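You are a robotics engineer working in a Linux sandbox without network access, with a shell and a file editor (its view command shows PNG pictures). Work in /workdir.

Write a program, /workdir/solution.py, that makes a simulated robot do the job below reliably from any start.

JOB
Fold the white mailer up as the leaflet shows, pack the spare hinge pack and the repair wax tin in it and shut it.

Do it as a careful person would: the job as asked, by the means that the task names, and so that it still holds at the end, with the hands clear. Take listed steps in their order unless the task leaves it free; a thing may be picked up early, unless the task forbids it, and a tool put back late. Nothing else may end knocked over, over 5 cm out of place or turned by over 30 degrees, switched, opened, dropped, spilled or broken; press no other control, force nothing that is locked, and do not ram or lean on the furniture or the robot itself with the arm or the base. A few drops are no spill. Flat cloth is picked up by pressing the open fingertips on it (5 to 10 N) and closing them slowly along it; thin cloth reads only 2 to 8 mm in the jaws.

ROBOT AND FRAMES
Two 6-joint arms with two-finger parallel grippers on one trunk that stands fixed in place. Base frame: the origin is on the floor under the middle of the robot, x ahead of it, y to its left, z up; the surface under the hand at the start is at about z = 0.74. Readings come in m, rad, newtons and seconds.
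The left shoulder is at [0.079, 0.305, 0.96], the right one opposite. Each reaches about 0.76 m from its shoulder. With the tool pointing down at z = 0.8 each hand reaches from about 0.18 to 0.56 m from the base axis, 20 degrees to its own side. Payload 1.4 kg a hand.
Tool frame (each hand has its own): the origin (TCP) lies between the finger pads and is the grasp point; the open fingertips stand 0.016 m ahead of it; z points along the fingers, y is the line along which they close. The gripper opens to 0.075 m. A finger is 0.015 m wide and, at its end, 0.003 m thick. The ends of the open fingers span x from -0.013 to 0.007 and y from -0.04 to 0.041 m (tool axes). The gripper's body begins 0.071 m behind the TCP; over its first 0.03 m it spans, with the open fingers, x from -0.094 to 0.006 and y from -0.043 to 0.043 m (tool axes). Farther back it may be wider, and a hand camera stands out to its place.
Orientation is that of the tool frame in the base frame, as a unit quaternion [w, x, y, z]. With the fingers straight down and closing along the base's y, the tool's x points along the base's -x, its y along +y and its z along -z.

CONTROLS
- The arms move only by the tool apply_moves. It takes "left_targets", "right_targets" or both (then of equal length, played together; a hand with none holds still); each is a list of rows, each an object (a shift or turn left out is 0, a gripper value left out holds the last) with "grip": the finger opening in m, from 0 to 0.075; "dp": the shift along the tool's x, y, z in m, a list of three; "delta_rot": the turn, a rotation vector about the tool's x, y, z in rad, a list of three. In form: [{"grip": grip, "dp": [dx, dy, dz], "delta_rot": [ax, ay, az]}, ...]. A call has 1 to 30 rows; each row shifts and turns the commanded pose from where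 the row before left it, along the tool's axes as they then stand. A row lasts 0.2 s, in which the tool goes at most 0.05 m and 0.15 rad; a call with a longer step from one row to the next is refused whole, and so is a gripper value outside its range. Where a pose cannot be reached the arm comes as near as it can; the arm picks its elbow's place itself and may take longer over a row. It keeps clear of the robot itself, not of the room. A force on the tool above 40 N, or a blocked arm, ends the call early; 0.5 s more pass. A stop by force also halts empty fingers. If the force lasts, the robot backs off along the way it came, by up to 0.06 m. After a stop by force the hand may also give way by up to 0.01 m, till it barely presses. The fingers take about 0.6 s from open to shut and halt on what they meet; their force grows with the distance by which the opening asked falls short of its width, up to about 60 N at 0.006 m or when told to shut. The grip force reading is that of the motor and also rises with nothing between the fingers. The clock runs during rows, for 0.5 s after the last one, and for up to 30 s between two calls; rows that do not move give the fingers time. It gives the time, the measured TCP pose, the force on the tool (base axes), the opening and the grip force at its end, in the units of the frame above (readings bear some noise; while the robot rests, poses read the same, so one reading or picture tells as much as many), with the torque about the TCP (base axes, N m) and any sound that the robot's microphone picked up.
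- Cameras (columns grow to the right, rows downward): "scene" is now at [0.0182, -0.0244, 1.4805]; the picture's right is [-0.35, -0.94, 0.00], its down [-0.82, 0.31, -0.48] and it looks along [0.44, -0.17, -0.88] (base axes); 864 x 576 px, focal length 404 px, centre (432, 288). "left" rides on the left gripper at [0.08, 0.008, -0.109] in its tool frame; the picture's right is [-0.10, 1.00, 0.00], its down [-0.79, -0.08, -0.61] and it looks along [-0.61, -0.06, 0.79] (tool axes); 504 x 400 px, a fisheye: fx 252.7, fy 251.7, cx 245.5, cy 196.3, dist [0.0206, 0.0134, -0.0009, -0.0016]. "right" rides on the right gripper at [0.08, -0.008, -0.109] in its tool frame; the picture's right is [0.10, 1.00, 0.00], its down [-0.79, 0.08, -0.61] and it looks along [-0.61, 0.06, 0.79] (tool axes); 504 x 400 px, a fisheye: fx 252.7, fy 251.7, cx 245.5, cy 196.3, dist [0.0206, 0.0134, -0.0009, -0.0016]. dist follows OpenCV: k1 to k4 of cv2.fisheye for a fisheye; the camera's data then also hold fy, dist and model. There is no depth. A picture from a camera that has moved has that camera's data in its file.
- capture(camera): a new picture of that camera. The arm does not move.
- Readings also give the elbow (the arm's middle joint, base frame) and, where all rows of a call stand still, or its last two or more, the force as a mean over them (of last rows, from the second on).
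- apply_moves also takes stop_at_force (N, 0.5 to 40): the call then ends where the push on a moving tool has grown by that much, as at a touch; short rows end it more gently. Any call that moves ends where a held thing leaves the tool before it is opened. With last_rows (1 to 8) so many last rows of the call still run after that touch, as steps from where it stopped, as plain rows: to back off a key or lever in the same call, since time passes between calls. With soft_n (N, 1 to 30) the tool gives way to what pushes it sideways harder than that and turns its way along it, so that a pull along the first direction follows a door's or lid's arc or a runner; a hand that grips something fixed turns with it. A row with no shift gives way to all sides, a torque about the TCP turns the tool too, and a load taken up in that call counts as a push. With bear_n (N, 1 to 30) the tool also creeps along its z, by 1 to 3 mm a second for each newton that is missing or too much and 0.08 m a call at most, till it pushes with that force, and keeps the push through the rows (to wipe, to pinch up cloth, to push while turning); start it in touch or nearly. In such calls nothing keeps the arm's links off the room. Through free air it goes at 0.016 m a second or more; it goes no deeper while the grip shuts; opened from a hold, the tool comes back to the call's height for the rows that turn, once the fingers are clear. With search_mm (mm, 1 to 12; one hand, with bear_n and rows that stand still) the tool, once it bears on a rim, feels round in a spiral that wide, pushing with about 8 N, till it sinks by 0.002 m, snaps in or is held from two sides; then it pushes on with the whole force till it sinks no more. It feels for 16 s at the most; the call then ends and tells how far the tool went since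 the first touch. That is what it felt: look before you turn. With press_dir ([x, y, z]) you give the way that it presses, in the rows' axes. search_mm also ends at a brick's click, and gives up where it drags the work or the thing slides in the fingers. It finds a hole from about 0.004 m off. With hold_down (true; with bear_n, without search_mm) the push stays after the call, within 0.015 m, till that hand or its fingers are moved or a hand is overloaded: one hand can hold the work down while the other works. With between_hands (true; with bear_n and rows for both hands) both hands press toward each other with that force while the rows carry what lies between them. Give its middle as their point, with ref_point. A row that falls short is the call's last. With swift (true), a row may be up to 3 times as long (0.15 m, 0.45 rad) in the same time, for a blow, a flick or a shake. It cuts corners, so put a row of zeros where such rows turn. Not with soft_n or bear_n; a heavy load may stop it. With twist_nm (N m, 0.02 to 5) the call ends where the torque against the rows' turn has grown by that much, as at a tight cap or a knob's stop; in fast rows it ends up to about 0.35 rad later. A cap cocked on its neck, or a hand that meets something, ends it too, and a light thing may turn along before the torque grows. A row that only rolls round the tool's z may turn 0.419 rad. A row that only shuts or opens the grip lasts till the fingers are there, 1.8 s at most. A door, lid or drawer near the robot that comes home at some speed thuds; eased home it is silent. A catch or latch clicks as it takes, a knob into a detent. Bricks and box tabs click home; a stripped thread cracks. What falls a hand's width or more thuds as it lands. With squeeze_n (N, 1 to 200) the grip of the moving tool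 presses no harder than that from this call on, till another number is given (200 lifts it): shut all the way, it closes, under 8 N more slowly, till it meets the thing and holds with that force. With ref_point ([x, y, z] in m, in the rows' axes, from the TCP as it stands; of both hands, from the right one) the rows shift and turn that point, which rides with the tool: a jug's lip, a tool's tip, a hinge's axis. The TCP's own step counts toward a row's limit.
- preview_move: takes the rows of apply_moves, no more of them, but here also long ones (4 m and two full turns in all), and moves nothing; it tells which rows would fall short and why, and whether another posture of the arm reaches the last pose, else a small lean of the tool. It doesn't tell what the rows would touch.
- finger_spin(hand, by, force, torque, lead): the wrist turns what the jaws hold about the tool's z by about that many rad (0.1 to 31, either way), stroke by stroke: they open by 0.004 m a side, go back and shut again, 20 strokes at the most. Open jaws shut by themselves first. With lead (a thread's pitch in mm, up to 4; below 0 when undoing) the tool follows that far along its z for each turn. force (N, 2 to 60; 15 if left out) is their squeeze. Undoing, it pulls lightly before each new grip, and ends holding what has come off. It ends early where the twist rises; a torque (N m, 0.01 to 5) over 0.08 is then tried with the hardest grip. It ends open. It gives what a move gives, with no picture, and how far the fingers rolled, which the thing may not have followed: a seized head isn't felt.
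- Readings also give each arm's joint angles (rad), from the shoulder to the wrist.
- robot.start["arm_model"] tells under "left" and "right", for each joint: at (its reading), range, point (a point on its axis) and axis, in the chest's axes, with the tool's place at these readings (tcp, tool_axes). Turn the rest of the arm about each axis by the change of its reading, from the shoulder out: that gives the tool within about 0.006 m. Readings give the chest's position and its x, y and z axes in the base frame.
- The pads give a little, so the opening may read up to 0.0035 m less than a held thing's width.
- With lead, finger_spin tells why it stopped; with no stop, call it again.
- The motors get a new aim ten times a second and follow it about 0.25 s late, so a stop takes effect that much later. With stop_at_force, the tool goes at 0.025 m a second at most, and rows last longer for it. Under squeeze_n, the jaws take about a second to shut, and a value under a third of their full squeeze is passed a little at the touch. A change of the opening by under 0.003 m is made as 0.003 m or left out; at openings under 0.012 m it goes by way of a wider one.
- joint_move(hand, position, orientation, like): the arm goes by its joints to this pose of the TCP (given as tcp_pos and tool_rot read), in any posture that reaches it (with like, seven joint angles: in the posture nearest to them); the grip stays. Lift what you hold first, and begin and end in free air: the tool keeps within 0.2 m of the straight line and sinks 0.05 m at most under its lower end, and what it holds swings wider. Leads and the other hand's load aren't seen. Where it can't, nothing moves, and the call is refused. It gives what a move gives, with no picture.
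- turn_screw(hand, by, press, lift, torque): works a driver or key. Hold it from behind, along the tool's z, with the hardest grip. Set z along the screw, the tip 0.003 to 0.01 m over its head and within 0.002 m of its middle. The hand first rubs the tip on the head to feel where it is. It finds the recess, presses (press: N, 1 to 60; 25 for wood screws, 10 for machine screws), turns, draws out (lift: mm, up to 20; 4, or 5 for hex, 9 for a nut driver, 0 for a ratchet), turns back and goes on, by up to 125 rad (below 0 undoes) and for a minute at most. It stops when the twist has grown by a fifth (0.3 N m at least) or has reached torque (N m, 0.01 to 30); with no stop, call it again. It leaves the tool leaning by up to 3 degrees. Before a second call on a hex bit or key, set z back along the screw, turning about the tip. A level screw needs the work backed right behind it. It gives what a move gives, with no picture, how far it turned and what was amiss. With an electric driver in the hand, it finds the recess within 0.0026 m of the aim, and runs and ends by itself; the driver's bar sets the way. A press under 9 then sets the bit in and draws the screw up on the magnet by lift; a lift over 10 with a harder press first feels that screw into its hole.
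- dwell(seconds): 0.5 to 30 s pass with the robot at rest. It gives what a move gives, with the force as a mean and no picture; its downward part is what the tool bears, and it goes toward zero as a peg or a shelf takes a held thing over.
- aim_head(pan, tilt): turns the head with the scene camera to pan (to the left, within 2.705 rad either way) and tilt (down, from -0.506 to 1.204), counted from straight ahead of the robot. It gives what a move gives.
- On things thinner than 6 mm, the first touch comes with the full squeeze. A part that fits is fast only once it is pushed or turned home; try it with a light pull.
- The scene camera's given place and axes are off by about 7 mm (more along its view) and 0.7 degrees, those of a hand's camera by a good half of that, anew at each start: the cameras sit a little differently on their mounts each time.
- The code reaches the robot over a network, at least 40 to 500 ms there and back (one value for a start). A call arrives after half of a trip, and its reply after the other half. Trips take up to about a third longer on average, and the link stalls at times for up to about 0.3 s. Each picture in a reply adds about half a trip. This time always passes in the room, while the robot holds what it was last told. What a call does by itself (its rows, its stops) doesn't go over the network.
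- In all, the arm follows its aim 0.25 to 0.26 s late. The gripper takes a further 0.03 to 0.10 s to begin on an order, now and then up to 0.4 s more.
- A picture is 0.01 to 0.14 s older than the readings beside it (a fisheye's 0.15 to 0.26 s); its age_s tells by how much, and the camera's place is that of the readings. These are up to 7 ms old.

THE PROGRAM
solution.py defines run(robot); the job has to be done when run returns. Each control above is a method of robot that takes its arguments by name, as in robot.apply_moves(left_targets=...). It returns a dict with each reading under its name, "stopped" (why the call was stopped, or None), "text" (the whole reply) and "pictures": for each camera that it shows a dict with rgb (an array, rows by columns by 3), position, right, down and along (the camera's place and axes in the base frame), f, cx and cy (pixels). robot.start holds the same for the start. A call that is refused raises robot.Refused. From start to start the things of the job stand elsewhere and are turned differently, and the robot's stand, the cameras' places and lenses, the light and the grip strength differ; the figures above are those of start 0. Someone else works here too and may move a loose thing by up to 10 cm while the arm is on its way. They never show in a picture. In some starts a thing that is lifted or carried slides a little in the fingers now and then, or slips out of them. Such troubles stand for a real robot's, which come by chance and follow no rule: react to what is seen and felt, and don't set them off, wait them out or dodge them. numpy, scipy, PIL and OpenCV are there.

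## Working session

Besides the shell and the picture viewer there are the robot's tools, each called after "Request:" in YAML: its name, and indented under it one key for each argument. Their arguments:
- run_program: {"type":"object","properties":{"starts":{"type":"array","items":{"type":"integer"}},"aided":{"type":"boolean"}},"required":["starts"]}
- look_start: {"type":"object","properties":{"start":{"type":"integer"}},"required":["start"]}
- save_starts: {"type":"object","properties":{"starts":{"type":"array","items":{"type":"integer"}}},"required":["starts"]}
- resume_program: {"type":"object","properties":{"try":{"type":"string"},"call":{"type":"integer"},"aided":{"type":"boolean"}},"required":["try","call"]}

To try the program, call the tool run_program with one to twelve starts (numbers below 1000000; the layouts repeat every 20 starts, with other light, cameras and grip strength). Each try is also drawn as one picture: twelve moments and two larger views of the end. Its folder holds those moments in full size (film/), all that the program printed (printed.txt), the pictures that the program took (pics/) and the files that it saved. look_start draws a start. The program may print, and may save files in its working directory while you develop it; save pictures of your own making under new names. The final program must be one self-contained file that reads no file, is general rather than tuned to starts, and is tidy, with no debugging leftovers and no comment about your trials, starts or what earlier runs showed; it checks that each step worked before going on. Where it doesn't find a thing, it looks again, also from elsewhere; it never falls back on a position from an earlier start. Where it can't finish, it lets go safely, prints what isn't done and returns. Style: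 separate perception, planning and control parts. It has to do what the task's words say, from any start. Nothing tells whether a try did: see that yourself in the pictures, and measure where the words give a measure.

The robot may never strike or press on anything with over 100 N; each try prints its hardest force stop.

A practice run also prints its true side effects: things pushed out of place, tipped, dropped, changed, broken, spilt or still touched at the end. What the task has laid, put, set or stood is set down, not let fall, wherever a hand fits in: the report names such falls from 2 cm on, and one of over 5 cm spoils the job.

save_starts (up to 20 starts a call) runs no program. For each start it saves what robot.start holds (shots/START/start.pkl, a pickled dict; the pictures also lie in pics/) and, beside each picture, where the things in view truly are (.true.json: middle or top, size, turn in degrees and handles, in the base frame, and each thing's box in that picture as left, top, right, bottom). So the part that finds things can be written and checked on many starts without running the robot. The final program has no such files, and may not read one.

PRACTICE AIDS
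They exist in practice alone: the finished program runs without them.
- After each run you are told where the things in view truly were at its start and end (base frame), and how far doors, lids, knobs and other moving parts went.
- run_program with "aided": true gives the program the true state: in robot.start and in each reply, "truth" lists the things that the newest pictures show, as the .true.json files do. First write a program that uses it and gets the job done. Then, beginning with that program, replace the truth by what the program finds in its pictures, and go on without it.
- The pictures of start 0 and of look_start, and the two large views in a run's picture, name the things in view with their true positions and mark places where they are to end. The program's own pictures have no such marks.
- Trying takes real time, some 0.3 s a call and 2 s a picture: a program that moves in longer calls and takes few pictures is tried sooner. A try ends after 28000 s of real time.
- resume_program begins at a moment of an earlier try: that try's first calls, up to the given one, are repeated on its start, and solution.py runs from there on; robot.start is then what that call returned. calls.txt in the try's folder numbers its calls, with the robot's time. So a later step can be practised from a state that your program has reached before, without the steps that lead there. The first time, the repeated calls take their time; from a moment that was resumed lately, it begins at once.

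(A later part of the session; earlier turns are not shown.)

```bash
cd /workdir && cat src/g_job.py
```

```text
# ----------------------------------------------------------------------- job

class Job:
    def __init__(self, robot):
        self.body = Body(robot)
        self.hands = self.body.hands
        self.head = self.blind = self.mailer = None
        self.folds = dict.fromkeys(PANELS, 0.0)
        self.locked = ["base"]

    # Coming and going

    def go(self, posture_angles, *names):
        self.body.move({name: posture(self.hands[name].arm, posture_angles, None) for name in names}, pace=0.045)

    def park(self, *names):
        self.go(PARKED, *names)
        for name in names:
            self.body.anchor(name)

    def back_off(self, name):
        """Let a hand relax and let go, and draw it back along its fingers or, failing that, upward."""
        hand = self.hands[name]
        for upward in (False, True):
            here = hand.here()
            ways = [here.moved(UP * distance if upward else behind(here, distance)) for distance in (0.09, 0.05, 0.02)]
            try:
                if hand.width > hand.grip + 0.001:
                    pinching_much = hand.grip < 0.006 < hand.width
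                    opened = here.moved(0, grip=0.075 if pinching_much else hand.width + 0.02)
                    self.body.move({name: [here, opened]}, pace=0.015, wait=3)
                away = next((aim for aim in ways if hand.arm.readings_for(aim.tool) is not None), here)
                return self.body.move({name: [here, away]}, pace=0.015)
            except Trouble as trouble:
                print(f"on the way back, {trouble}")

    def retire(self, name, *postures):
        """Bring a hand from its work to its parking place."""
        self.back_off(name)
        for posture_angles in (*postures, PARKED, PARKED):
            try:
                self.go(posture_angles, name)
                if posture_angles == PARKED:
                    return self.body.anchor(name)
            except Trouble as trouble:
                print(f"on the way back, {trouble}")
        raise Trouble(f"the {name} hand can't be parked")

    @contextmanager
    def using(self, name, *way_back):
        """Whatever befalls a hand's work, the hand is parked afterwards; pictures then tell what was achieved."""
        try:
            yield
        except Trouble as trouble:
            print(trouble)
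        finally:
            self.retire(name, *way_back)

    def site(self, side):
        return Site(self.mailer, side, self.folds)

    def work(self, *steps):
        """Follow steps, each a hand's name, its plan and what the plan needs; then park the hands, the last first."""
        with ExitStack() as parking:
            busy = set()
            for name, plan, *needs in steps:
                if name not in busy:
                    busy.add(name)
                    parking.enter_context(self.using(name, READY))
                    self.go(READY, name)
                self.body.play(name, plan(self.site(name), *needs))

    # Looking

    def look(self):
        picture = self.body.picture("scene")
        if self.head is not None:
            picture.place = self.head
        return picture

    def look_from(self, name):
        hand, picture = self.hands[name], self.body.picture(name)
        picture.place = hand.tool() @ inverse(hand.arm.tool(hand.q)) @ picture.place @ nudge(hand.arm.errors[12:])
        return picture

    def find_blank(self):
        for _ in range(2):
            found = locate_blank(self.look())
            if found:
                self.mailer = found[0]
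                return found[1]
            self.park(*SIDES)
        raise Trouble("the flat mailer isn't in sight")

    def survey(self):
        """Use the flat blank as a gauge for the head camera and for both arms."""
        for _ in range(3):
            self.head = self.find_blank()
            blank, good = self.mailer, True
            for name, hand in self.hands.items():
                views = []
                for q in LOOKOUTS:
                    self.body.move({name: posture(hand.arm, q)}, pace=0.045, wait=2)
                    views.append(HandView(self.body.picture(name), hand.q, hand.ways))
                self.park(name)
                good &= calibrate_arm(hand.arm, views, blank) >= 5
            self.find_blank()
            if good and np.abs(difference(blank, self.mailer)).max() < 0.004:
                return self.centre_frame()
        raise Trouble("the arms could not be gauged against the flat mailer")

    def centre_frame(self):
        """Shift the head camera's frame onto the arms' readings, by which the robot keeps clear of its trunk."""
        arms, q = [hand.arm for hand in self.hands.values()], np.array(READY)
        shift = np.mean([(arm.tool(q) - arm.true_tool(q))[:3, 3] for arm in arms], axis=0) * [1, 1, 0]
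        self.head, self.mailer = pose(place=shift) @ self.head, pose(place=shift) @ self.mailer
        for arm in arms:
            arm.errors[6:9] += shift

    def find(self, thing):
        for _ in range(2):
            found = find_thing(self.look(), thing)
            if found is not None:
                return found
            self.park(*SIDES)
        raise Trouble(f"the {thing.name} isn't in sight")

    def observe(self, *guesses, **loose):
        """See where the mailer is and how it is folded; guesses are likely new folds, loose gives their ranges."""
        free = [name for name in self.folds if name not in self.locked]
        guesses = [{**self.folds, **guess} for guess in (*guesses, {})]
        picture = self.look()
        white = whiteness(picture) * (1 - self.blind)
        self.mailer, self.folds = follow_mailer(picture, white, self.mailer, guesses, loose, free)

    def observe_lid(self):
        """From above, a lid that stands ajar looks much like a shut one; so a hand looks from the side."""
        shapes, loose = ((90, 98), (70, 108), (48, 58), (0, 45)), {"lid": (0, 93), "tuck": (30, 110)}
        guesses = [{**self.folds, "back": 90, "lid": lid, "tuck": tuck} for lid, tuck in shapes]
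        self.observe(*guesses)
        with self.using("right", READY):
            self.go(READY, "right")
            self.body.play("right", side_view(self.site("right")))
            picture = self.look_from("right")
            white = whiteness_from_side(picture, self.mailer)
            self.folds = follow_mailer(picture, white, self.mailer, guesses, loose, list(loose))[1]

    # Making room

    def slide(self, name, start, end, force):
        """Press a fingertip on something and draw it over the bench."""
        hand, way = self.hands[name], unit(end - start)
        first, last = (from_above(hand.arm, point) for point in (start, end))
        if first is None or last is None:
            raise Trouble(f"{np.round(start, 3)} is out of reach")
        pull = force * (0.35 * way - UP)
        with self.using(name):
            self.body.play(name, press(first, force, UP * 0.04))
            self.body.play(name, [Move([first.moved(0, push=pull), last.moved(0, push=pull)], pace=0.012)])
            for _ in range(6):
                short = np.clip((end - hand.tip()) @ way, 0, 0.02)
                if short > 0.003:
                    last = last.moved(way * short, push=pull)
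                    self.body.move({name: last}, pace=0.012, wait=1)

    def swing_blank(self, angle):
        name, aims = plan_swing({name: hand.arm for name, hand in self.hands.items()}, self.mailer, angle)
        back = unit(aims[-2].point - aims[-1].point) * 0.008
        with self.using(name):
            self.body.play(name, arrive(aims[0], UP * 0.04) + [
                Move([aims[0].moved(0, push=-2 * UP)] + aims[1:], pace=0.012),
                Move([aims[-1].moved(back, push=np.zeros(3))], wait=0)])

    def set_aside(self, thing, leeway=0.035):
        """Slide a thing out of the mailer's way, to where its hand can take it. Returns its pose."""
        spot, height = np.array([0.41, -0.43 * SIDES[thing.hand], BENCH]), UP * thing.size[2]
        for _ in range(5):
            place = self.find(thing)
            if np.abs(place[:3, 3] - spot).max() < leeway:
                return place
            self.slide(thing.hand, place[:3, 3] + height, spot + height, 5)
        raise Trouble(f"the {thing.name} could not be moved aside")

    def square_blank(self):
        """Slide and turn the flat blank until it lies before the robot with its lid pointing away."""
        target = WALL_PLACES["front"]
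        for _ in range(30):
            self.find_blank()
            middle, angle = carry(self.mailer, BLANK_MIDDLE), wrap(yaw_of(target) - yaw_of(self.mailer))
            straight = abs(angle) < 0.05
            spot = carry(target, BLANK_MIDDLE) if abs(angle) < 0.3 else TURNING_SPOT
            if np.linalg.norm(middle - spot) > (0.009 if straight else 0.022):
                self.slide("right" if middle[1] < 0 else "left", middle + UP * CARD / 1000, spot + UP * CARD / 1000, 14)
            elif not straight:
                self.swing_blank(angle)
            else:
                return
        raise Trouble("the flat mailer could not be brought into place")

    def prepare(self):
        self.body.call("aim_head", pan=0, tilt=1.1)
        self.park(*SIDES)
        self.survey()
        first = self.mailer
        for thing in (PACK, TIN):
            self.set_aside(thing)
        self.square_blank()
        if np.linalg.norm(carry(first, BLANK_MIDDLE) - carry(self.mailer, BLANK_MIDDLE)) > 0.1:
            self.survey()
        self.blind = blind_spots(self.look(), self.mailer)
        self.observe()

    # Folding

    def keep_in_place(self, target=BOX_PLACE, leeway=0.012):
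        """Take the mailer to the target if it stands off it: by its front wall, once that is up."""
        for _ in range(4):
            off = difference(target, self.mailer)
            if np.linalg.norm(off[:2]) < leeway and abs(off[5]) < 6.5 * leeway:
                return
            if self.folds["front"] > 55:
                self.work(("left", hold_front_wall, target))
                self.observe(front=(60, 105))
            else:
                self.square_blank()
                self.observe()
        raise Trouble("the mailer could not be brought into place")

    def stand_wall(self, wall):
        lift_hold, push_hold = (("left", hold_flat, *table[wall]) for table in (LIFT_HOLD, PUSH_HOLD))
        push = {"front": push_front_wall, "back": push_back_wall}[wall]
        guesses = [{"base": 0, wall: angle} for angle in (86, 50, 20, 0)]
        guesses += [{"base": angle, wall: angle} for angle in range(8, 36, 3) if wall == "back"]
        top, pushed = 154, False
        for _ in range(8):
            angle = self.folds[wall]
            if angle > 83:
                return
            if self.folds["base"] == 0:
                self.keep_in_place(WALL_PLACES[wall], 0.015 if angle < 9 else 0.03)
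            if angle < 9:
                self.work(lift_hold, ("right", lift_wall, wall))
            else:
                if pushed and angle < 70:
                    self.work(lift_hold, ("right", flatten_ear, wall, angle, 50))
                top, pushed = min(top + 5 * (angle > 70), 164), True
                self.work(push_hold, ("right", push, top))
            self.observe(*guesses, **{f"{side}_{wall}_ear": (-60, 30) for side in SIDES if pushed}, **{wall: (0, 110)})
        raise Trouble(f"the {wall} wall doesn't stand")

    def fold_ear(self, side, wall):
        ear, push = f"{side}_{wall}_ear", {"front": push_front_ear, "back": push_back_ear}[wall]
        top = 168
        for _ in range(5):
            self.keep_in_place()
            self.work((OTHER[side], hold_front_wall), (side, push, top))
            self.observe({ear: 93}, back=(60, 100), **{ear: (-45, 125)})
            if self.folds[ear] > 80:
                return
            top = min(top + 4 * (self.folds[ear] > 65), 176)
        raise Trouble(f"the {side} {wall} ear doesn't stay in")

    def straighten_back(self):
        for _ in range(2):
            if self.folds["back"] < 83:
                self.work(("left", straighten_back_wall))
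                self.observe({"back": 86}, back=(60, 100))

    def observe_side(self, side):
        """Whether a side stands rolled; if it doesn't, the folds tell how far it has sprung back."""
        outer, top, inner = (f"{side}_{part}" for part in ("outer", "top", "inner"))
        shapes = ((90, 84, 96), (50, 55, 52), (50, 55, 25), (50, 55, 5), (45, 3, 3))
        self.observe(*(dict(zip((outer, top, inner), shape)) for shape in shapes), **{outer: (0, 90), inner: (0, 105)})
        return self.folds[outer] > 80

    def fold_side(self, side):
        outer, top, inner = flap = [f"{side}_{part}" for part in ("outer", "top", "inner")]
        other, clicks = OTHER[side], self.body.clicks
        for _ in range(10):
            if self.folds[outer] > 80:
                self.work((side, lock_side))
            else:
                if side == "right":
                    self.straighten_back()
                self.keep_in_place()
                if sum(self.folds[part] for part in flap) < 14:
                    self.work((other, hold_front_wall), (other, tip_box, 7), (side, lift_side), (other, tip_box, 0))
                    self.observe({outer: 8, top: 15, inner: 4}, **{outer: (0, 45)})
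                    continue
                self.work((other, hold_floor), (side, roll_side), (other, leave_floor), (side, pinch_side))
            if self.observe_side(side):
                self.work((side, seat_side))
                if self.observe_side(side) and self.body.clicks - clicks >= 2:
                    walls = [*flap, f"{side}_front_ear", f"{side}_back_ear"]
                    self.folds.update(dict.fromkeys(walls, 90.0))
                    self.locked += walls
                    return self.observe()
        raise Trouble(f"the {side} side's tabs didn't click home")

    # Packing

    def in_box(self, thing):
        place = find_thing(self.look(), thing, BENCH + CARD / 1000, self.mailer[:3, 3], hidden=0.035)
        return place is not None and np.all(np.abs(self.site("right").local(place[:3, 3])[:2]) < (85, 50))

    def fetch(self, thing, place):
        """Take a thing into the box, once the hand's own camera has seen it lie still."""
        name, hand = thing.hand, self.hands[thing.hand]
        for _ in range(3):
            around = grasp(hand.arm, place, thing)
            self.body.move({name: around.moved(UP * 0.05, free=True)}, pace=0.04, wait=2)
            before, place = place, find_thing(self.look_from(name), thing, near=place[:3, 3])
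            if place is None:
                raise Trouble(f"the {thing.name} is no longer under the hand")
            if np.linalg.norm(place[:3, 3] - before[:3, 3]) < 0.012:
                break
        try:
            self.body.play(name, put_in(self.site(name), around, thing))
        except Trouble:
            height = hand.tip()[2] - BENCH
            if thing.in_jaws[0] < hand.width < thing.in_jaws[1] and height > 0.02:
                self.body.move({name: hand.here().moved(UP * (0.11 - height))}, squeeze_n=GENTLE)
                self.body.play(name, put_aside(self.site(name)))
            raise

    def pack(self, thing):
        for _ in range(4):
            self.keep_in_place()
            place = self.set_aside(thing, 0.06)
            with self.using(thing.hand, READY):
                self.fetch(thing, place)
            self.observe()
            if self.in_box(thing):
                return
        raise Trouble(f"the {thing.name} isn't in the mailer")

    # Shutting

    def fold_wing(self, side):
        wing, top = side + "_wing", 170
        for _ in range(5):
            self.keep_in_place()
            self.work((OTHER[side], hold_front_wall), (side, push_wing, top))
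            self.observe({wing: 93}, **{wing: (-10, 125)})
            if self.folds[wing] > 86:
                return
            top = min(top + 4 * (self.folds[wing] > 70), 177)
        raise Trouble(f"the lid's {side} wing doesn't stay in")

    def fold_tuck(self):
        for top in (83, 85, 90):
            self.keep_in_place()
            self.work(("left", hold_side_wall), ("right", bend_tuck, top))
            self.observe({"tuck": 45}, tuck=(-10, 80))
            if self.folds["tuck"] > 35:
                return
        raise Trouble("the tuck flap doesn't stay bent")

    def shut(self):
        for _ in range(4):
            if self.folds["lid"] < 20:
                self.keep_in_place()
            if self.folds["lid"] > 66:
                self.work(("right", press_lid, min(self.folds["lid"], 85)))
            else:
                self.work(("left", hold_side_wall), ("right", shut_lid))
            self.observe_lid()
            if self.folds["lid"] > 86:
                return
        raise Trouble("the lid doesn't stay shut")

    def stages(self):
        """The job's stages in their order, each with its name."""
        yield "laying the blank out", self.prepare
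        for wall in ("front", "back"):
            yield f"standing the {wall} wall up", partial(self.stand_wall, wall)
        for side in SIDES:
            for wall in ("back", "front"):
                yield f"folding the {side} {wall} ear in", partial(self.fold_ear, side, wall)
        for side in SIDES:
            yield f"rolling the {side} side", partial(self.fold_side, side)
        for thing in (PACK, TIN):
            yield f"packing the {thing.name}", partial(self.pack, thing)
        for side in ("left", "right"):
            yield f"folding the lid's {side} wing in", partial(self.fold_wing, side)
        yield "bending the tuck flap", self.fold_tuck
        yield "shutting the lid", self.shut


def run(robot):
    job = Job(robot)
    for name, stage in job.stages():
        try:
            stage()
        except Trouble as trouble:
            print(f"Not done, from {name} on: {trouble}")
            return
    print("The mailer is folded, packed and shut.")
```

```bash
cd /workdir && cat src/f_plans.py
```

```text
# Holding the mailer down

LIFT_HOLD = {"front": ((40, 25), (-25, 0), 20), "back": ((35, 5), (-25, 15), 18)}
PUSH_HOLD = {"front": ((92, 16), (-35, 0), 25), "back": ((195, 20), (-25, 0), 25, -Y)}


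def hold_flat(site, point, tilts, force, camera=(0.4, -1, 0)):
    return press(site.aim((*point, CARD), lean(*tilts), camera), force, UP * 0.09)


def on_floor(site):
    """A fingertip on the floor of the box, between its walls."""
    return site.aim((45, 0, CARD), lean(-10, 26), -Y)


def hold_floor(site):
    aim = on_floor(site)
    return press(aim, 18, behind(aim, 0.1))


def leave_floor(site):
    aim = on_floor(site)
    return [Move([aim, aim.moved(behind(aim, 0.1))], pace=0.015, wait=0)]


def hold_side_wall(site):
    """The top edge of a side between the barely open fingertips, clear of the lid's way."""
    aim = site.aim((99, -12, 68), lean(-34, 10), -Y, grip=0.009, finger=-X)
    return press(aim, 16, behind(aim, 0.06))


def on_front_wall(site, angle, grip=0.0, force=0):
    return site.aim(carry(site.panel("front", front=angle), (62, -108, CARD / 2)), lean(-25, 0), X, -force * UP, grip)


def hold_front_wall(site, target=None):
    """Pinch the front wall and stand it upright; with a target, first take the mailer there by it."""
    now = site.folds["front"]
    around = on_front_wall(site, now, 0.035)
    moves = arrive(around, UP * 0.06) + [Move([around, on_front_wall(site, now)], wait=3, jaws=CARD_IN_JAWS)]
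    if target is not None:
        there = Site(target, site.side)
        lifted = [on_front_wall(where, now).moved(UP * 0.003) for where in (site, there)]
        moves += [Move(lifted, pace=0.006, settle=True)]
        site = there
    return moves + [Move([on_front_wall(site, now), on_front_wall(site, max(now, 89), force=6)])]


def tip_box(site, angle):
    """With the front wall in the jaws, tip the box about this side's crease, so that the other side rises."""
    crease = pose(place=site.mirror * (0.1083, 0, 0))
    tipping = crease @ pose(turn(Y * np.radians(angle) * site.mirror[0])) @ inverse(crease)
    tipped = Site(site.mailer @ tipping, site.side)
    return [Move([on_front_wall(tipped, max(site.folds["front"], 89), force=2)], pace=0.005)]


# The front and back walls

def pry_ear(site, y, tilt):
    """Press one open finger against a flat ear's cut edge and take the edge up along its arc."""
    crease, edge, top = 104.8, 168, 68

    def at(x, z, push=(0, 0, 0)):
        return site.aim((x, y, z), lean(-10, tilt), -Y, push, 0.07, X)

    def on_arc(angle):
        out, up = X * cos(angle) + UP * sin(angle), UP * cos(angle) - X * sin(angle)
        x, _, z = out * (edge - crease)
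        return at(crease + x, 1 + z, 1.2 * up - out * ramp(angle, [22, 35, 60], [5, 3.5, 2]))

    first, last = at(edge + 6, 0), replace(on_arc(top), push=np.zeros(3))
    arc = [on_arc(angle) for angle in (3, 6, 10, 15, 20, *degrees_between(30, top, 13))]
    return arrive(first, UP * 0.04) + [
        Move([first, first.moved(0, push=-2.5 * UP)], pace=0.005),
        Move([at(edge, 0, (-5, 0, -2))], pace=0.004), Move([at(edge, 0.5, (-5, 0, 0))], pace=0.004),
        Move(arc, pace=0.008),
        Move([last.moved(site.shift(3, 0, 12)), last.moved(site.shift(55, 0, 6))], pace=0.012)]


def lift_wall(site, wall):
    """Raise the flat front or back wall a little, with its ear for a handle."""
    ear, way = wall + "_ear", {"front": -1, "back": 1}[wall]
    bend, slant, top, tilt = {"front": (55, 12, 38, -10), "back": (50, 15, 66, 0)}[wall]

    def on_ear(angle, x, grip=0.0, ear_angle=bend):
        panel = site.panel(ear, **{wall: angle, ear: ear_angle})
        return site.aim_on(panel, (x, 106 * way, CARD / 2), (-cos(slant), -sin(slant), 0), -Y, grip=grip)

    now = max(site.folds[wall], 0)
    return pry_ear(site, 92 * way, tilt) + [
        Move([on_ear(now, 175, 0.05, 38), on_ear(now, 150, 0.04, 40), on_ear(now, 135, 0.03, 45),
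              on_ear(now, 133, 0.012)]),
        Move([on_ear(now, 133)], wait=3, jaws=CARD_IN_JAWS),
        Move([on_ear(angle, 133) for angle in degrees_between(now, top, 13)], pace=0.008),
        Move([on_ear(0.55 * top, 133), on_ear(0.5 * top, 133, 0.02, 45), on_ear(0.45 * top, 180, 0.04, 38),
              on_ear(0.45 * top, 200, 0.02, 50)], pace=0.008),
        *flatten_ear(site, wall, 0.43 * top, 35)[1:]]


def flatten_ear(site, wall, angle, bend):
    """Press an ear back in line with its wall, or it would stop the wall at upright."""
    ear, way = wall + "_ear", {"front": -1, "back": 1}[wall]

    def on_ear(ear_angle, force=0):
        point = carry(site.panel(ear, **{wall: angle, ear: ear_angle}), (148, 80 * way, CARD))
        return site.aim(point, lean(-25, min(8 * way, 0)), -Y, -force * UP)

    above = on_ear(bend).moved(UP * 0.03)
    return [Move([above.moved(UP * 0.03, free=True)], pace=0.04),
            Move([above, on_ear(bend), on_ear(15), on_ear(0, 1), on_ear(10).moved(UP * 0.03)], pace=0.012)]


def push_front_wall(site, top):
    """Get a fingertip under the raised front wall and fold it over to 'top', for it springs back."""
    def on_wall(angle, share=1.0, effort=0):
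        panel = site.panel("front", front=angle)
        point = carry(panel, (-25, -ramp(angle, [15, 60], [129, 121]),
                              ramp(angle, [15, 30, 60, 90], [-11, -10, -5, 0])))
        push = panel[:3, :3] @ [0, ramp(angle, [15, 45, 70], [4, 2.5, 0]), ramp(angle, [15, 30], [2.3, 4.5])]
        return site.aim(point, lean(-22, 15), (1, -0.1, 0), push * share, 0.07, -Y, effort)

    start = max(15, site.folds["front"] - 8)
    first = on_wall(start, 0).moved(site.shift(0, -9, 0))
    return arrive(first, UP * 0.05) + [
        Move([first]), Move([on_wall(start)], pace=0.008),
        Move([on_wall(angle) for angle in degrees_between(start, 90, 13)[1:]], pace=0.008, slack=0.025),
        Move([on_wall(angle, effort=9) for angle in (102, 114, 126, 138, top - 6, top)]),
        Move([on_wall(130, 0.5), on_wall(100, 0), on_wall(70, 0), on_wall(70, 0).moved(UP * 0.03)])]


def push_back_wall(site, top):
    """Reach in behind the raised lid from the side and fold the back wall over to 'top'."""
    def on_wall(angle, share=1.0, aside=0, effort=0):
        panel, y = site.panel("back", back=angle), ramp(angle, [30, 80, 130], [222, 205, 128])
        point = carry(panel, (ramp(angle, [15, 30, 60, 130], [135, 130, 105, 85]) + aside, y,
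                              ramp(angle, [30, 60, 120, 150], [-15, -20, -8, -3])))
        dip = ramp(angle, [30, 90, 150], [18, 25, 45])
        along = (-cos(dip), np.tan(np.radians(ramp(angle, [30, 75], [15, 0]))), -sin(dip))
        torque = share * ramp(angle, [30, 60, 150], [0, 200, 280])
        return site.aim(point, along, -Y, panel[:3, 2] * torque / (y - 66), effort=effort)

    start = np.clip(site.folds["back"] - 6, 20, 65)
    over = [angle for angle in (95, 110, 122, 134, 144) if angle < top - 4] + [top]
    return [Move([on_wall(max(start, 30), 0, 80).moved(0, free=True)], pace=0.04, wait=0),
            Move([on_wall(start, 0, 50), on_wall(start, 0)], pace=0.012),
            Move([on_wall(angle) for angle in degrees_between(start, 80, 15)[1:]], pace=0.012, slack=0.03),
            Move([on_wall(angle, effort=9) for angle in over]),
            Move([on_wall(130, 0.5), on_wall(105, 0), on_wall(75, 0), on_wall(70, 0, 60)], pace=0.012)]


# The ears and the sides

def ear_push(panel, angle):
    return panel[:3, 2] * ramp(angle, [0, 160], [1.2, 2])


def push_front_ear(site, top):
    def on_ear(angle, share=1):
        panel = site.panel("front_ear", front=max(site.folds["front"], 89), front_ear=angle)
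        point = carry(panel, (ramp(angle, [30, 150], [150, 147]), -102.4, -5))
        return site.aim(point, lean(ramp(angle, [0, 90], [-8, -25]), 0), X, share * ear_push(panel, angle))

    now = min(site.folds["front_ear"], 85)
    first = on_ear(now - 22, 0)
    return arrive(first, UP * 0.06) + [
        Move([first, *map(on_ear, degrees_between(now, 150, 18))], wait=2, slack=0.03),
        Move([on_ear(160), on_ear(top)], wait=2),
        Move([on_ear(angle, 0) for angle in (150, 120, 90, 65)] + [on_ear(65, 0).moved(UP * 0.04)], pace=0.015)]


def push_back_ear(site, top):
    """The finger pushes low, where it tilts the back wall least, and the hand keeps its bulk outside the lid's wing."""
    def on_ear(angle, share=1):
        panel = site.panel("back_ear", back_ear=angle)
        point = carry(panel, (ramp(angle, [0, 90], [155, 150]), 80.4, ramp(angle, [90, 150], [-8, -3])))
        along = lean(ramp(angle, [0, 50, 130, 160], [-46, -35, -35, -28]),
                     ramp(angle, [-10, 50, 135, 165], [-3, 29, 30, 37]))
        roll = ramp(angle, [0, 60, 140], [5, 42, 76])
        return site.aim(point, along, (-sin(roll), -cos(roll), 0), share * ear_push(panel, angle))

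    now = min(site.folds["back_ear"], 85)
    first = on_ear(now - 18, 0)
    outside = first.moved(behind(first, 0.07))
    return [Move([outside.moved(site.shift(30, -120 * cos(max(now, 0)), 30), free=True), outside], pace=0.04, wait=0),
            Move([first], settle=True),
            Move([on_ear(angle) for angle in degrees_between(now, 150, 17)], wait=2, slack=0.03),
            Move([on_ear(160), on_ear(top)], wait=2),
            Move([on_ear(angle, 0) for angle in (150, 120, 90, 65)], pace=0.015)]


def straighten_back_wall(site):
    """Take the back wall by its ear and stand it upright."""
    def on_ear(wall, ear, grip=0.0, force=0):
        panel = site.panel("back_ear", back=wall, back_ear=ear)
        aim = site.aim_on(panel, (152, 108, CARD / 2), (-sin(38), -cos(38), 0), X, grip=grip)
        return aim.moved(0, push=-force * UP)

    wall, ear = site.folds["back"], site.folds["back_ear"]
    around = on_ear(wall, ear, 0.035)
    return arrive(around, behind(around, 0.07)) + [
        Move([around, on_ear(wall, ear)], wait=3, jaws=CARD_IN_JAWS),
        Move([on_ear((wall + 91) / 2, 91), on_ear(91, 90), on_ear(91, 90, force=8)], pace=0.006)]


def on_flap(site, outer, rolled=0, share=1):
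    """The inner finger behind a side flap's inner wall; as that rolls over, the outer finger backs the outer wall."""
    top, slope = min(0.9 * rolled, 95), outer + rolled
    panel = site.panel("inner", outer=outer, top=top, inner=rolled - top)
    point = carry(panel, (ramp(slope, [20, 60, 200, 240], [232, 226, 226, 236]), -5, ramp(rolled, [0, 70], [-6, 0])))
    grip = ramp(slope, [45, 80], [0, 70])
    if rolled >= 90:
        grip = min(grip, ramp(rolled, [90, 108, 125, 180], [124, 116, 112, 111]) - point[0])
    push = (panel[:3, 2] * (ramp(rolled, [0, 80, 110, 150], [3, 3.5, 3, 0]) if rolled else 1.5)
            - X * ramp(rolled, [40, 80, 110, 130], [0, 1.5, 1.5, 0]))
    along = lean(ramp(slope, [20, 90, 150], [-40, -8, 0]), ramp(slope, [20, 60], [12, 28]))
    return site.aim(point, along, -Y, push * share, grip / 1000, -X)


def raise_flap(site, start, end, rolled=0):
    first = on_flap(site, start, rolled, 0)
    outside = first.moved(site.shift(40, 0, 0))
    return arrive(outside, UP * 0.06) + [
        Move([outside, first], pace=0.015),
        Move([on_flap(site, outer, rolled) for outer in degrees_between(start, end, 13)[1:]])]


def lift_side(site):
    """Bend the flat side flap of the tipped box, so that it stays clear of the bench."""
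    last = on_flap(site, 30, share=0)
    return raise_flap(site, 11, 58) + [
        Move([on_flap(site, 42, share=0), last, last.moved(site.shift(45, 0, 0))], pace=0.015)]


def regain_side(site):
    """After a side has sprung back from its roll, the outer finger stands it up and the inner one comes down on it."""
    def on_outer(angle, tilts, force, grip=0.072):
        point = carry(site.panel("outer", outer=angle), (165, -5, 0))
        return site.aim(point, lean(*tilts), -Y, -force * X, grip, X)

    now = site.folds["outer"]
    first = on_outer(now - 12, (-42, 18), 0).moved(UP * 0.008)
    rising = [on_outer(angle, (ramp(angle, [50, 90], [-42, -30]), 22), 3) for angle in degrees_between(now, 90, 13)]
    return arrive(first, site.shift(20, 0, 50)) + [
        Move([first, *rising], pace=0.008),
        Move([on_outer(90, (-15, 26), 3, 0.062), on_outer(90, (0, 28), 2, 0.055)], pace=0.006, slack=0.02)]


def astride(site, grip, z, force=0):
    """The fingers on both sides of a rolled side, the outer one flat against it."""
    return site.aim((110 - max(grip, 0.009) * 500, -5, z), lean(0, 26), -Y, -force * UP, grip)


def roll_side(site):
    """Stand the raised side flap up and roll its inner wall over the ears, ending astride the wall."""
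    outer, bent = site.folds["outer"], site.folds["top"] + site.folds["inner"]
    outer, bent = (outer - 1, min(bent, 120)) if bent > 25 else (outer + bent / 2 - 3, 0)
    moves = regain_side(site) if bent > 75 else raise_flap(site, min(outer, 70), 90, bent)
    for stretch, slack in (((15, 30, 45, 60, 75, 90), 0.016), ((105, 120), 0.013), ((135, 150), 0.022)):
        if bent <= 75 or stretch[-1] > 120:
            moves += [Move([on_flap(site, 90, rolled) for rolled in stretch if rolled > bent], pace=0.008, slack=slack)]
    return moves + [Move([astride(site, 0.032, 12)], pace=0.004)]


def pinch_side(site):
    """From astride a rolled side, pinch it shut; then take it lightly and draw its tabs down into their slots.

    The jaws leave wide open, for a side that springs back would grip them and come along.
    """
    def lightly(z, force=0, grip=0.0, **more):
        return Move([replace(astride(site, 0, z, force), grip=grip)], squeeze=13, **more)

    return [Move([astride(site, 0.006, 12), astride(site, 0, 13)], pace=0.002, wait=2),
            lightly(19, grip=0.012, wait=2), lightly(19, wait=5),
            lightly(17, 8, pace=0.005), lightly(15, 16, pace=0.005), lightly(15, 4),
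            Move([astride(site, 0.075, 15).moved(site.shift(40, 0, 0))], pace=0.02, wait=3)]


def lock_side(site):
    def around(z):
        return astride(site, 0.036, z).moved(site.shift(8, 0, 0))

    return arrive(around(75), UP * 0.025) + [Move([around(15)], slack=0.02), *pinch_side(site)]


def seat_side(site):
    aim = site.aim((104, -8, 70), lean(0, 14), X, grip=0.03)
    return press(aim, 20, behind(aim, 0.05))


# Packing

GENTLE = 12


def grasp(arm, place, thing):
    """Open fingers low on both sides of a thing, leaning as they will in the box."""
    out = unit((place[:3, 3] - arm.shoulder) * [1, 1, 0])
    way = out if thing is TIN else place[:3, 0] * np.sign(place[:3, 0] @ out)
    return Aim(place[:3, 3] + UP * 0.007 + way * 0.005, axes(way * sin(28) - UP * cos(28), -way), grip=0.075)


def put_in(site, around, thing):
    """Take a thing from the bench, past the lid's wing, and set it down on its side of the box."""
    def over(point, force=0, grip=0.0):
        return site.aim(point, lean(0, 28), -Y, -force * UP, grip)

    def holding(aims, **more):
        return Move(aims, squeeze=GENTLE, carrying=True, jaws=thing.in_jaws, **more)

    held = around.moved(0, grip=0.0)
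    way = [over(point) for point in ((230, -20, 35), (190, -20, 98), (38, -10, 98), (38, 10, 85))]
    return [Move([around.moved(UP * 0.025)], pace=0.012, settle=True), Move([around], slack=0.008),
            holding([held], wait=5), holding([held.moved(UP * 0.025)], pace=0.012),
            holding(way, pace=0.02, settle=True),
            holding([over((38, 10, 20))], slack=0.02), holding([over((38, 10, 10), 2)], pace=0.005),
            Move([over((38, 10, 10), grip=0.063)], wait=3, squeeze=GENTLE),
            Move([over((38, 10, 40), grip=0.063)], pace=0.015)]


def put_aside(site):
    """Set what the hand holds down on the bench, beside the box."""
    def over(x, z, force=0, grip=0.0):
        return site.aim((x, ramp(z, [30, 110], [20, -20]), z), lean(0, 28), -Y, -force * UP, grip)

    return [Move(aims, pace, wait=2, squeeze=GENTLE) for aims, pace in (
        ([over(230, 110), over(260, 30)], 0.02), ([over(260, 8, 1)], 0.005), ([over(260, 10, grip=0.075)], 0.01))]


# The lid

def push_wing(site, top):
    """One finger takes the wing round while the other comes to back the lid."""
    def on_wing(angle, share=1, effort=0):
        lid, panel = site.panel("lid"), site.panel("wing", wing=angle)
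        point = carry(panel, (ramp(angle, [45, 105], [144, 139]), ramp(angle, [60, 120], [190, 196]),
                              ramp(angle, [0, 70], [-6, 0])))
        point += lid[:3, 2] * ramp(angle, [15, 45, 75, 105], [0, 6, 6, 0])  # the lid gives way
        grip = ramp(angle, [20, 70], [0, 70])
        if angle >= 90:
            grip = min(grip, (point - lid[:3, 3]) @ lid[:3, 2] + ramp(angle, [90, 110, 130], [16, 8, 2]))
        return site.aim(point, lid[:3, :3] @ [-cos(41), -sin(41), ramp(angle, [0, 60], [0.15, 0])], UP,
                        panel[:3, 2] * share * ramp(angle, [0, 110, 150], [2.5, 2, 0]), grip / 1000, -Y, effort)

    now = min(site.folds["wing"], 85)
    first, last = on_wing(now - 15, 0), on_wing(80, 0)
    outside = first.moved(site.shift(90, -80 * cos(now), 30), free=True)
    return [Move([outside, first.moved(site.shift(60, 0, 20))], pace=0.03, wait=0),
            Move([first], pace=0.015, settle=True),
            Move([on_wing(angle, effort=3) for angle in degrees_between(now, 105, 15)], slack=0.02),
            *(Move([on_wing(angle)], pace=0.006) for angle in (120, 135, 150)),
            Move([on_wing(160), on_wing(top)], pace=0.004, wait=2),
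            Move([on_wing(140, 0), on_wing(110, 0), last, last.moved(site.shift(40, -15, 20))], pace=0.015)]


def bend_tuck(site, top):
    """Pinch the tuck flap by its corner and turn it about its crease."""
    slant, now = 63, site.folds["tuck"]

    def on_tuck(angle, grip=0.0, short=0):
        point = (66 + short * sin(slant), 293 + short * cos(slant), CARD / 2)
        along, camera = (-sin(slant), -cos(slant), 0), (-cos(slant), sin(slant), 0)
        return site.aim_on(site.panel("tuck", tuck=angle), point, along, camera, grip=grip)

    outside, rest = on_tuck(now, 0.05, 90).moved(0, free=True), 0.55 * top
    return [Move([outside, on_tuck(now, 0.05, 20), on_tuck(now, 0.05)], pace=0.03, settle=True),
            Move([on_tuck(now)], wait=3, jaws=CARD_IN_JAWS),
            Move([on_tuck(angle) for angle in degrees_between(now, top, 15)], pace=0.008),
            Move([on_tuck(rest + 18), on_tuck(rest + 2), on_tuck(rest, 0.035), on_tuck(rest, 0.035, 40)], pace=0.012)]


def shut_lid(site):
    """The open fingers fork over lid and tuck flap, steer the flap in behind the front wall and press the lid home."""
    def fork(lid, tuck, off=0, effort=6):
        folds = dict(back=ramp(lid, [0, 15], [site.folds["back"], 91]), lid=lid, tuck=tuck)
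        panel, point = site.panel("lid", **folds), carry(site.panel("tuck", **folds), (-10, 303, -1 - off))
        tilt, slant = ramp(tuck, [62, 75, 110], [0, 7, 27]), ramp(lid, [0, 50], [32, 22])
        across = Y * cos(tilt) + UP * sin(tilt)
        grip = 72
        if lid > 20 and effort:
            grip = min(grip, (carry(panel, (0, 200, -1)) - point) @ panel[:3, 2] / (across @ panel[:3, 2]))
        push = (0, ramp(lid, [20, 45, 57], [-0.8, 1, 3]), ramp(lid, [0, 45], [-1.5, -2])) if effort else (0, 0, 0)
        return site.aim(point, np.cross(across, X) * cos(slant) - X * sin(slant), X, push, grip / 1000, -Y, effort)

    lid, tuck = site.folds["lid"], site.folds["tuck"]
    first = fork(lid, tuck, off=15, effort=0)
    way = ((5, tuck + 5), (18, tuck + 10), (32, tuck / 2 + 37), (42, 66), (48, 75), (52, 86),
           (54, 98), (56, 110), (60, 111), (64, 111), (68, 110))
    return [Move([first.moved(site.shift(100, -20, 50), free=True), first.moved(UP * 0.03), first], pace=0.03),
            Move([fork(*step) for step in way if step[0] > min(lid, 45) and step[1] > min(tuck, 105)], slack=0.012),
            *press_lid(site, 68)[2:]]


def press_lid(site, start):
    def on_lid(angle, force):
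        point = carry(site.panel("lid", back=90, lid=angle), (-10, 232, -1))
        return site.aim(point, lean(-22, ramp(angle, [68, 78, 90], [20, 10, 5])), X, -force * UP, 0.072, Y)

    steps = ((start, 3), (78, 4), (90, 5), (92, 12), (92, 0))
    return arrive(on_lid(start, 0), UP * 0.04) + [
        Move([on_lid(max(angle, start), force)], pace=0.006) for angle, force in steps]


def side_view(site):
    """The hand's camera looks across the box, where a lid that stands ajar shows against the bench."""
    aim = site.aim((190, 20, 160), lean(-48, 5), (1, -0.35, 0), grip=0.075)
    return [Move([aim.moved(0, free=True)], pace=0.04, wait=3)]
```

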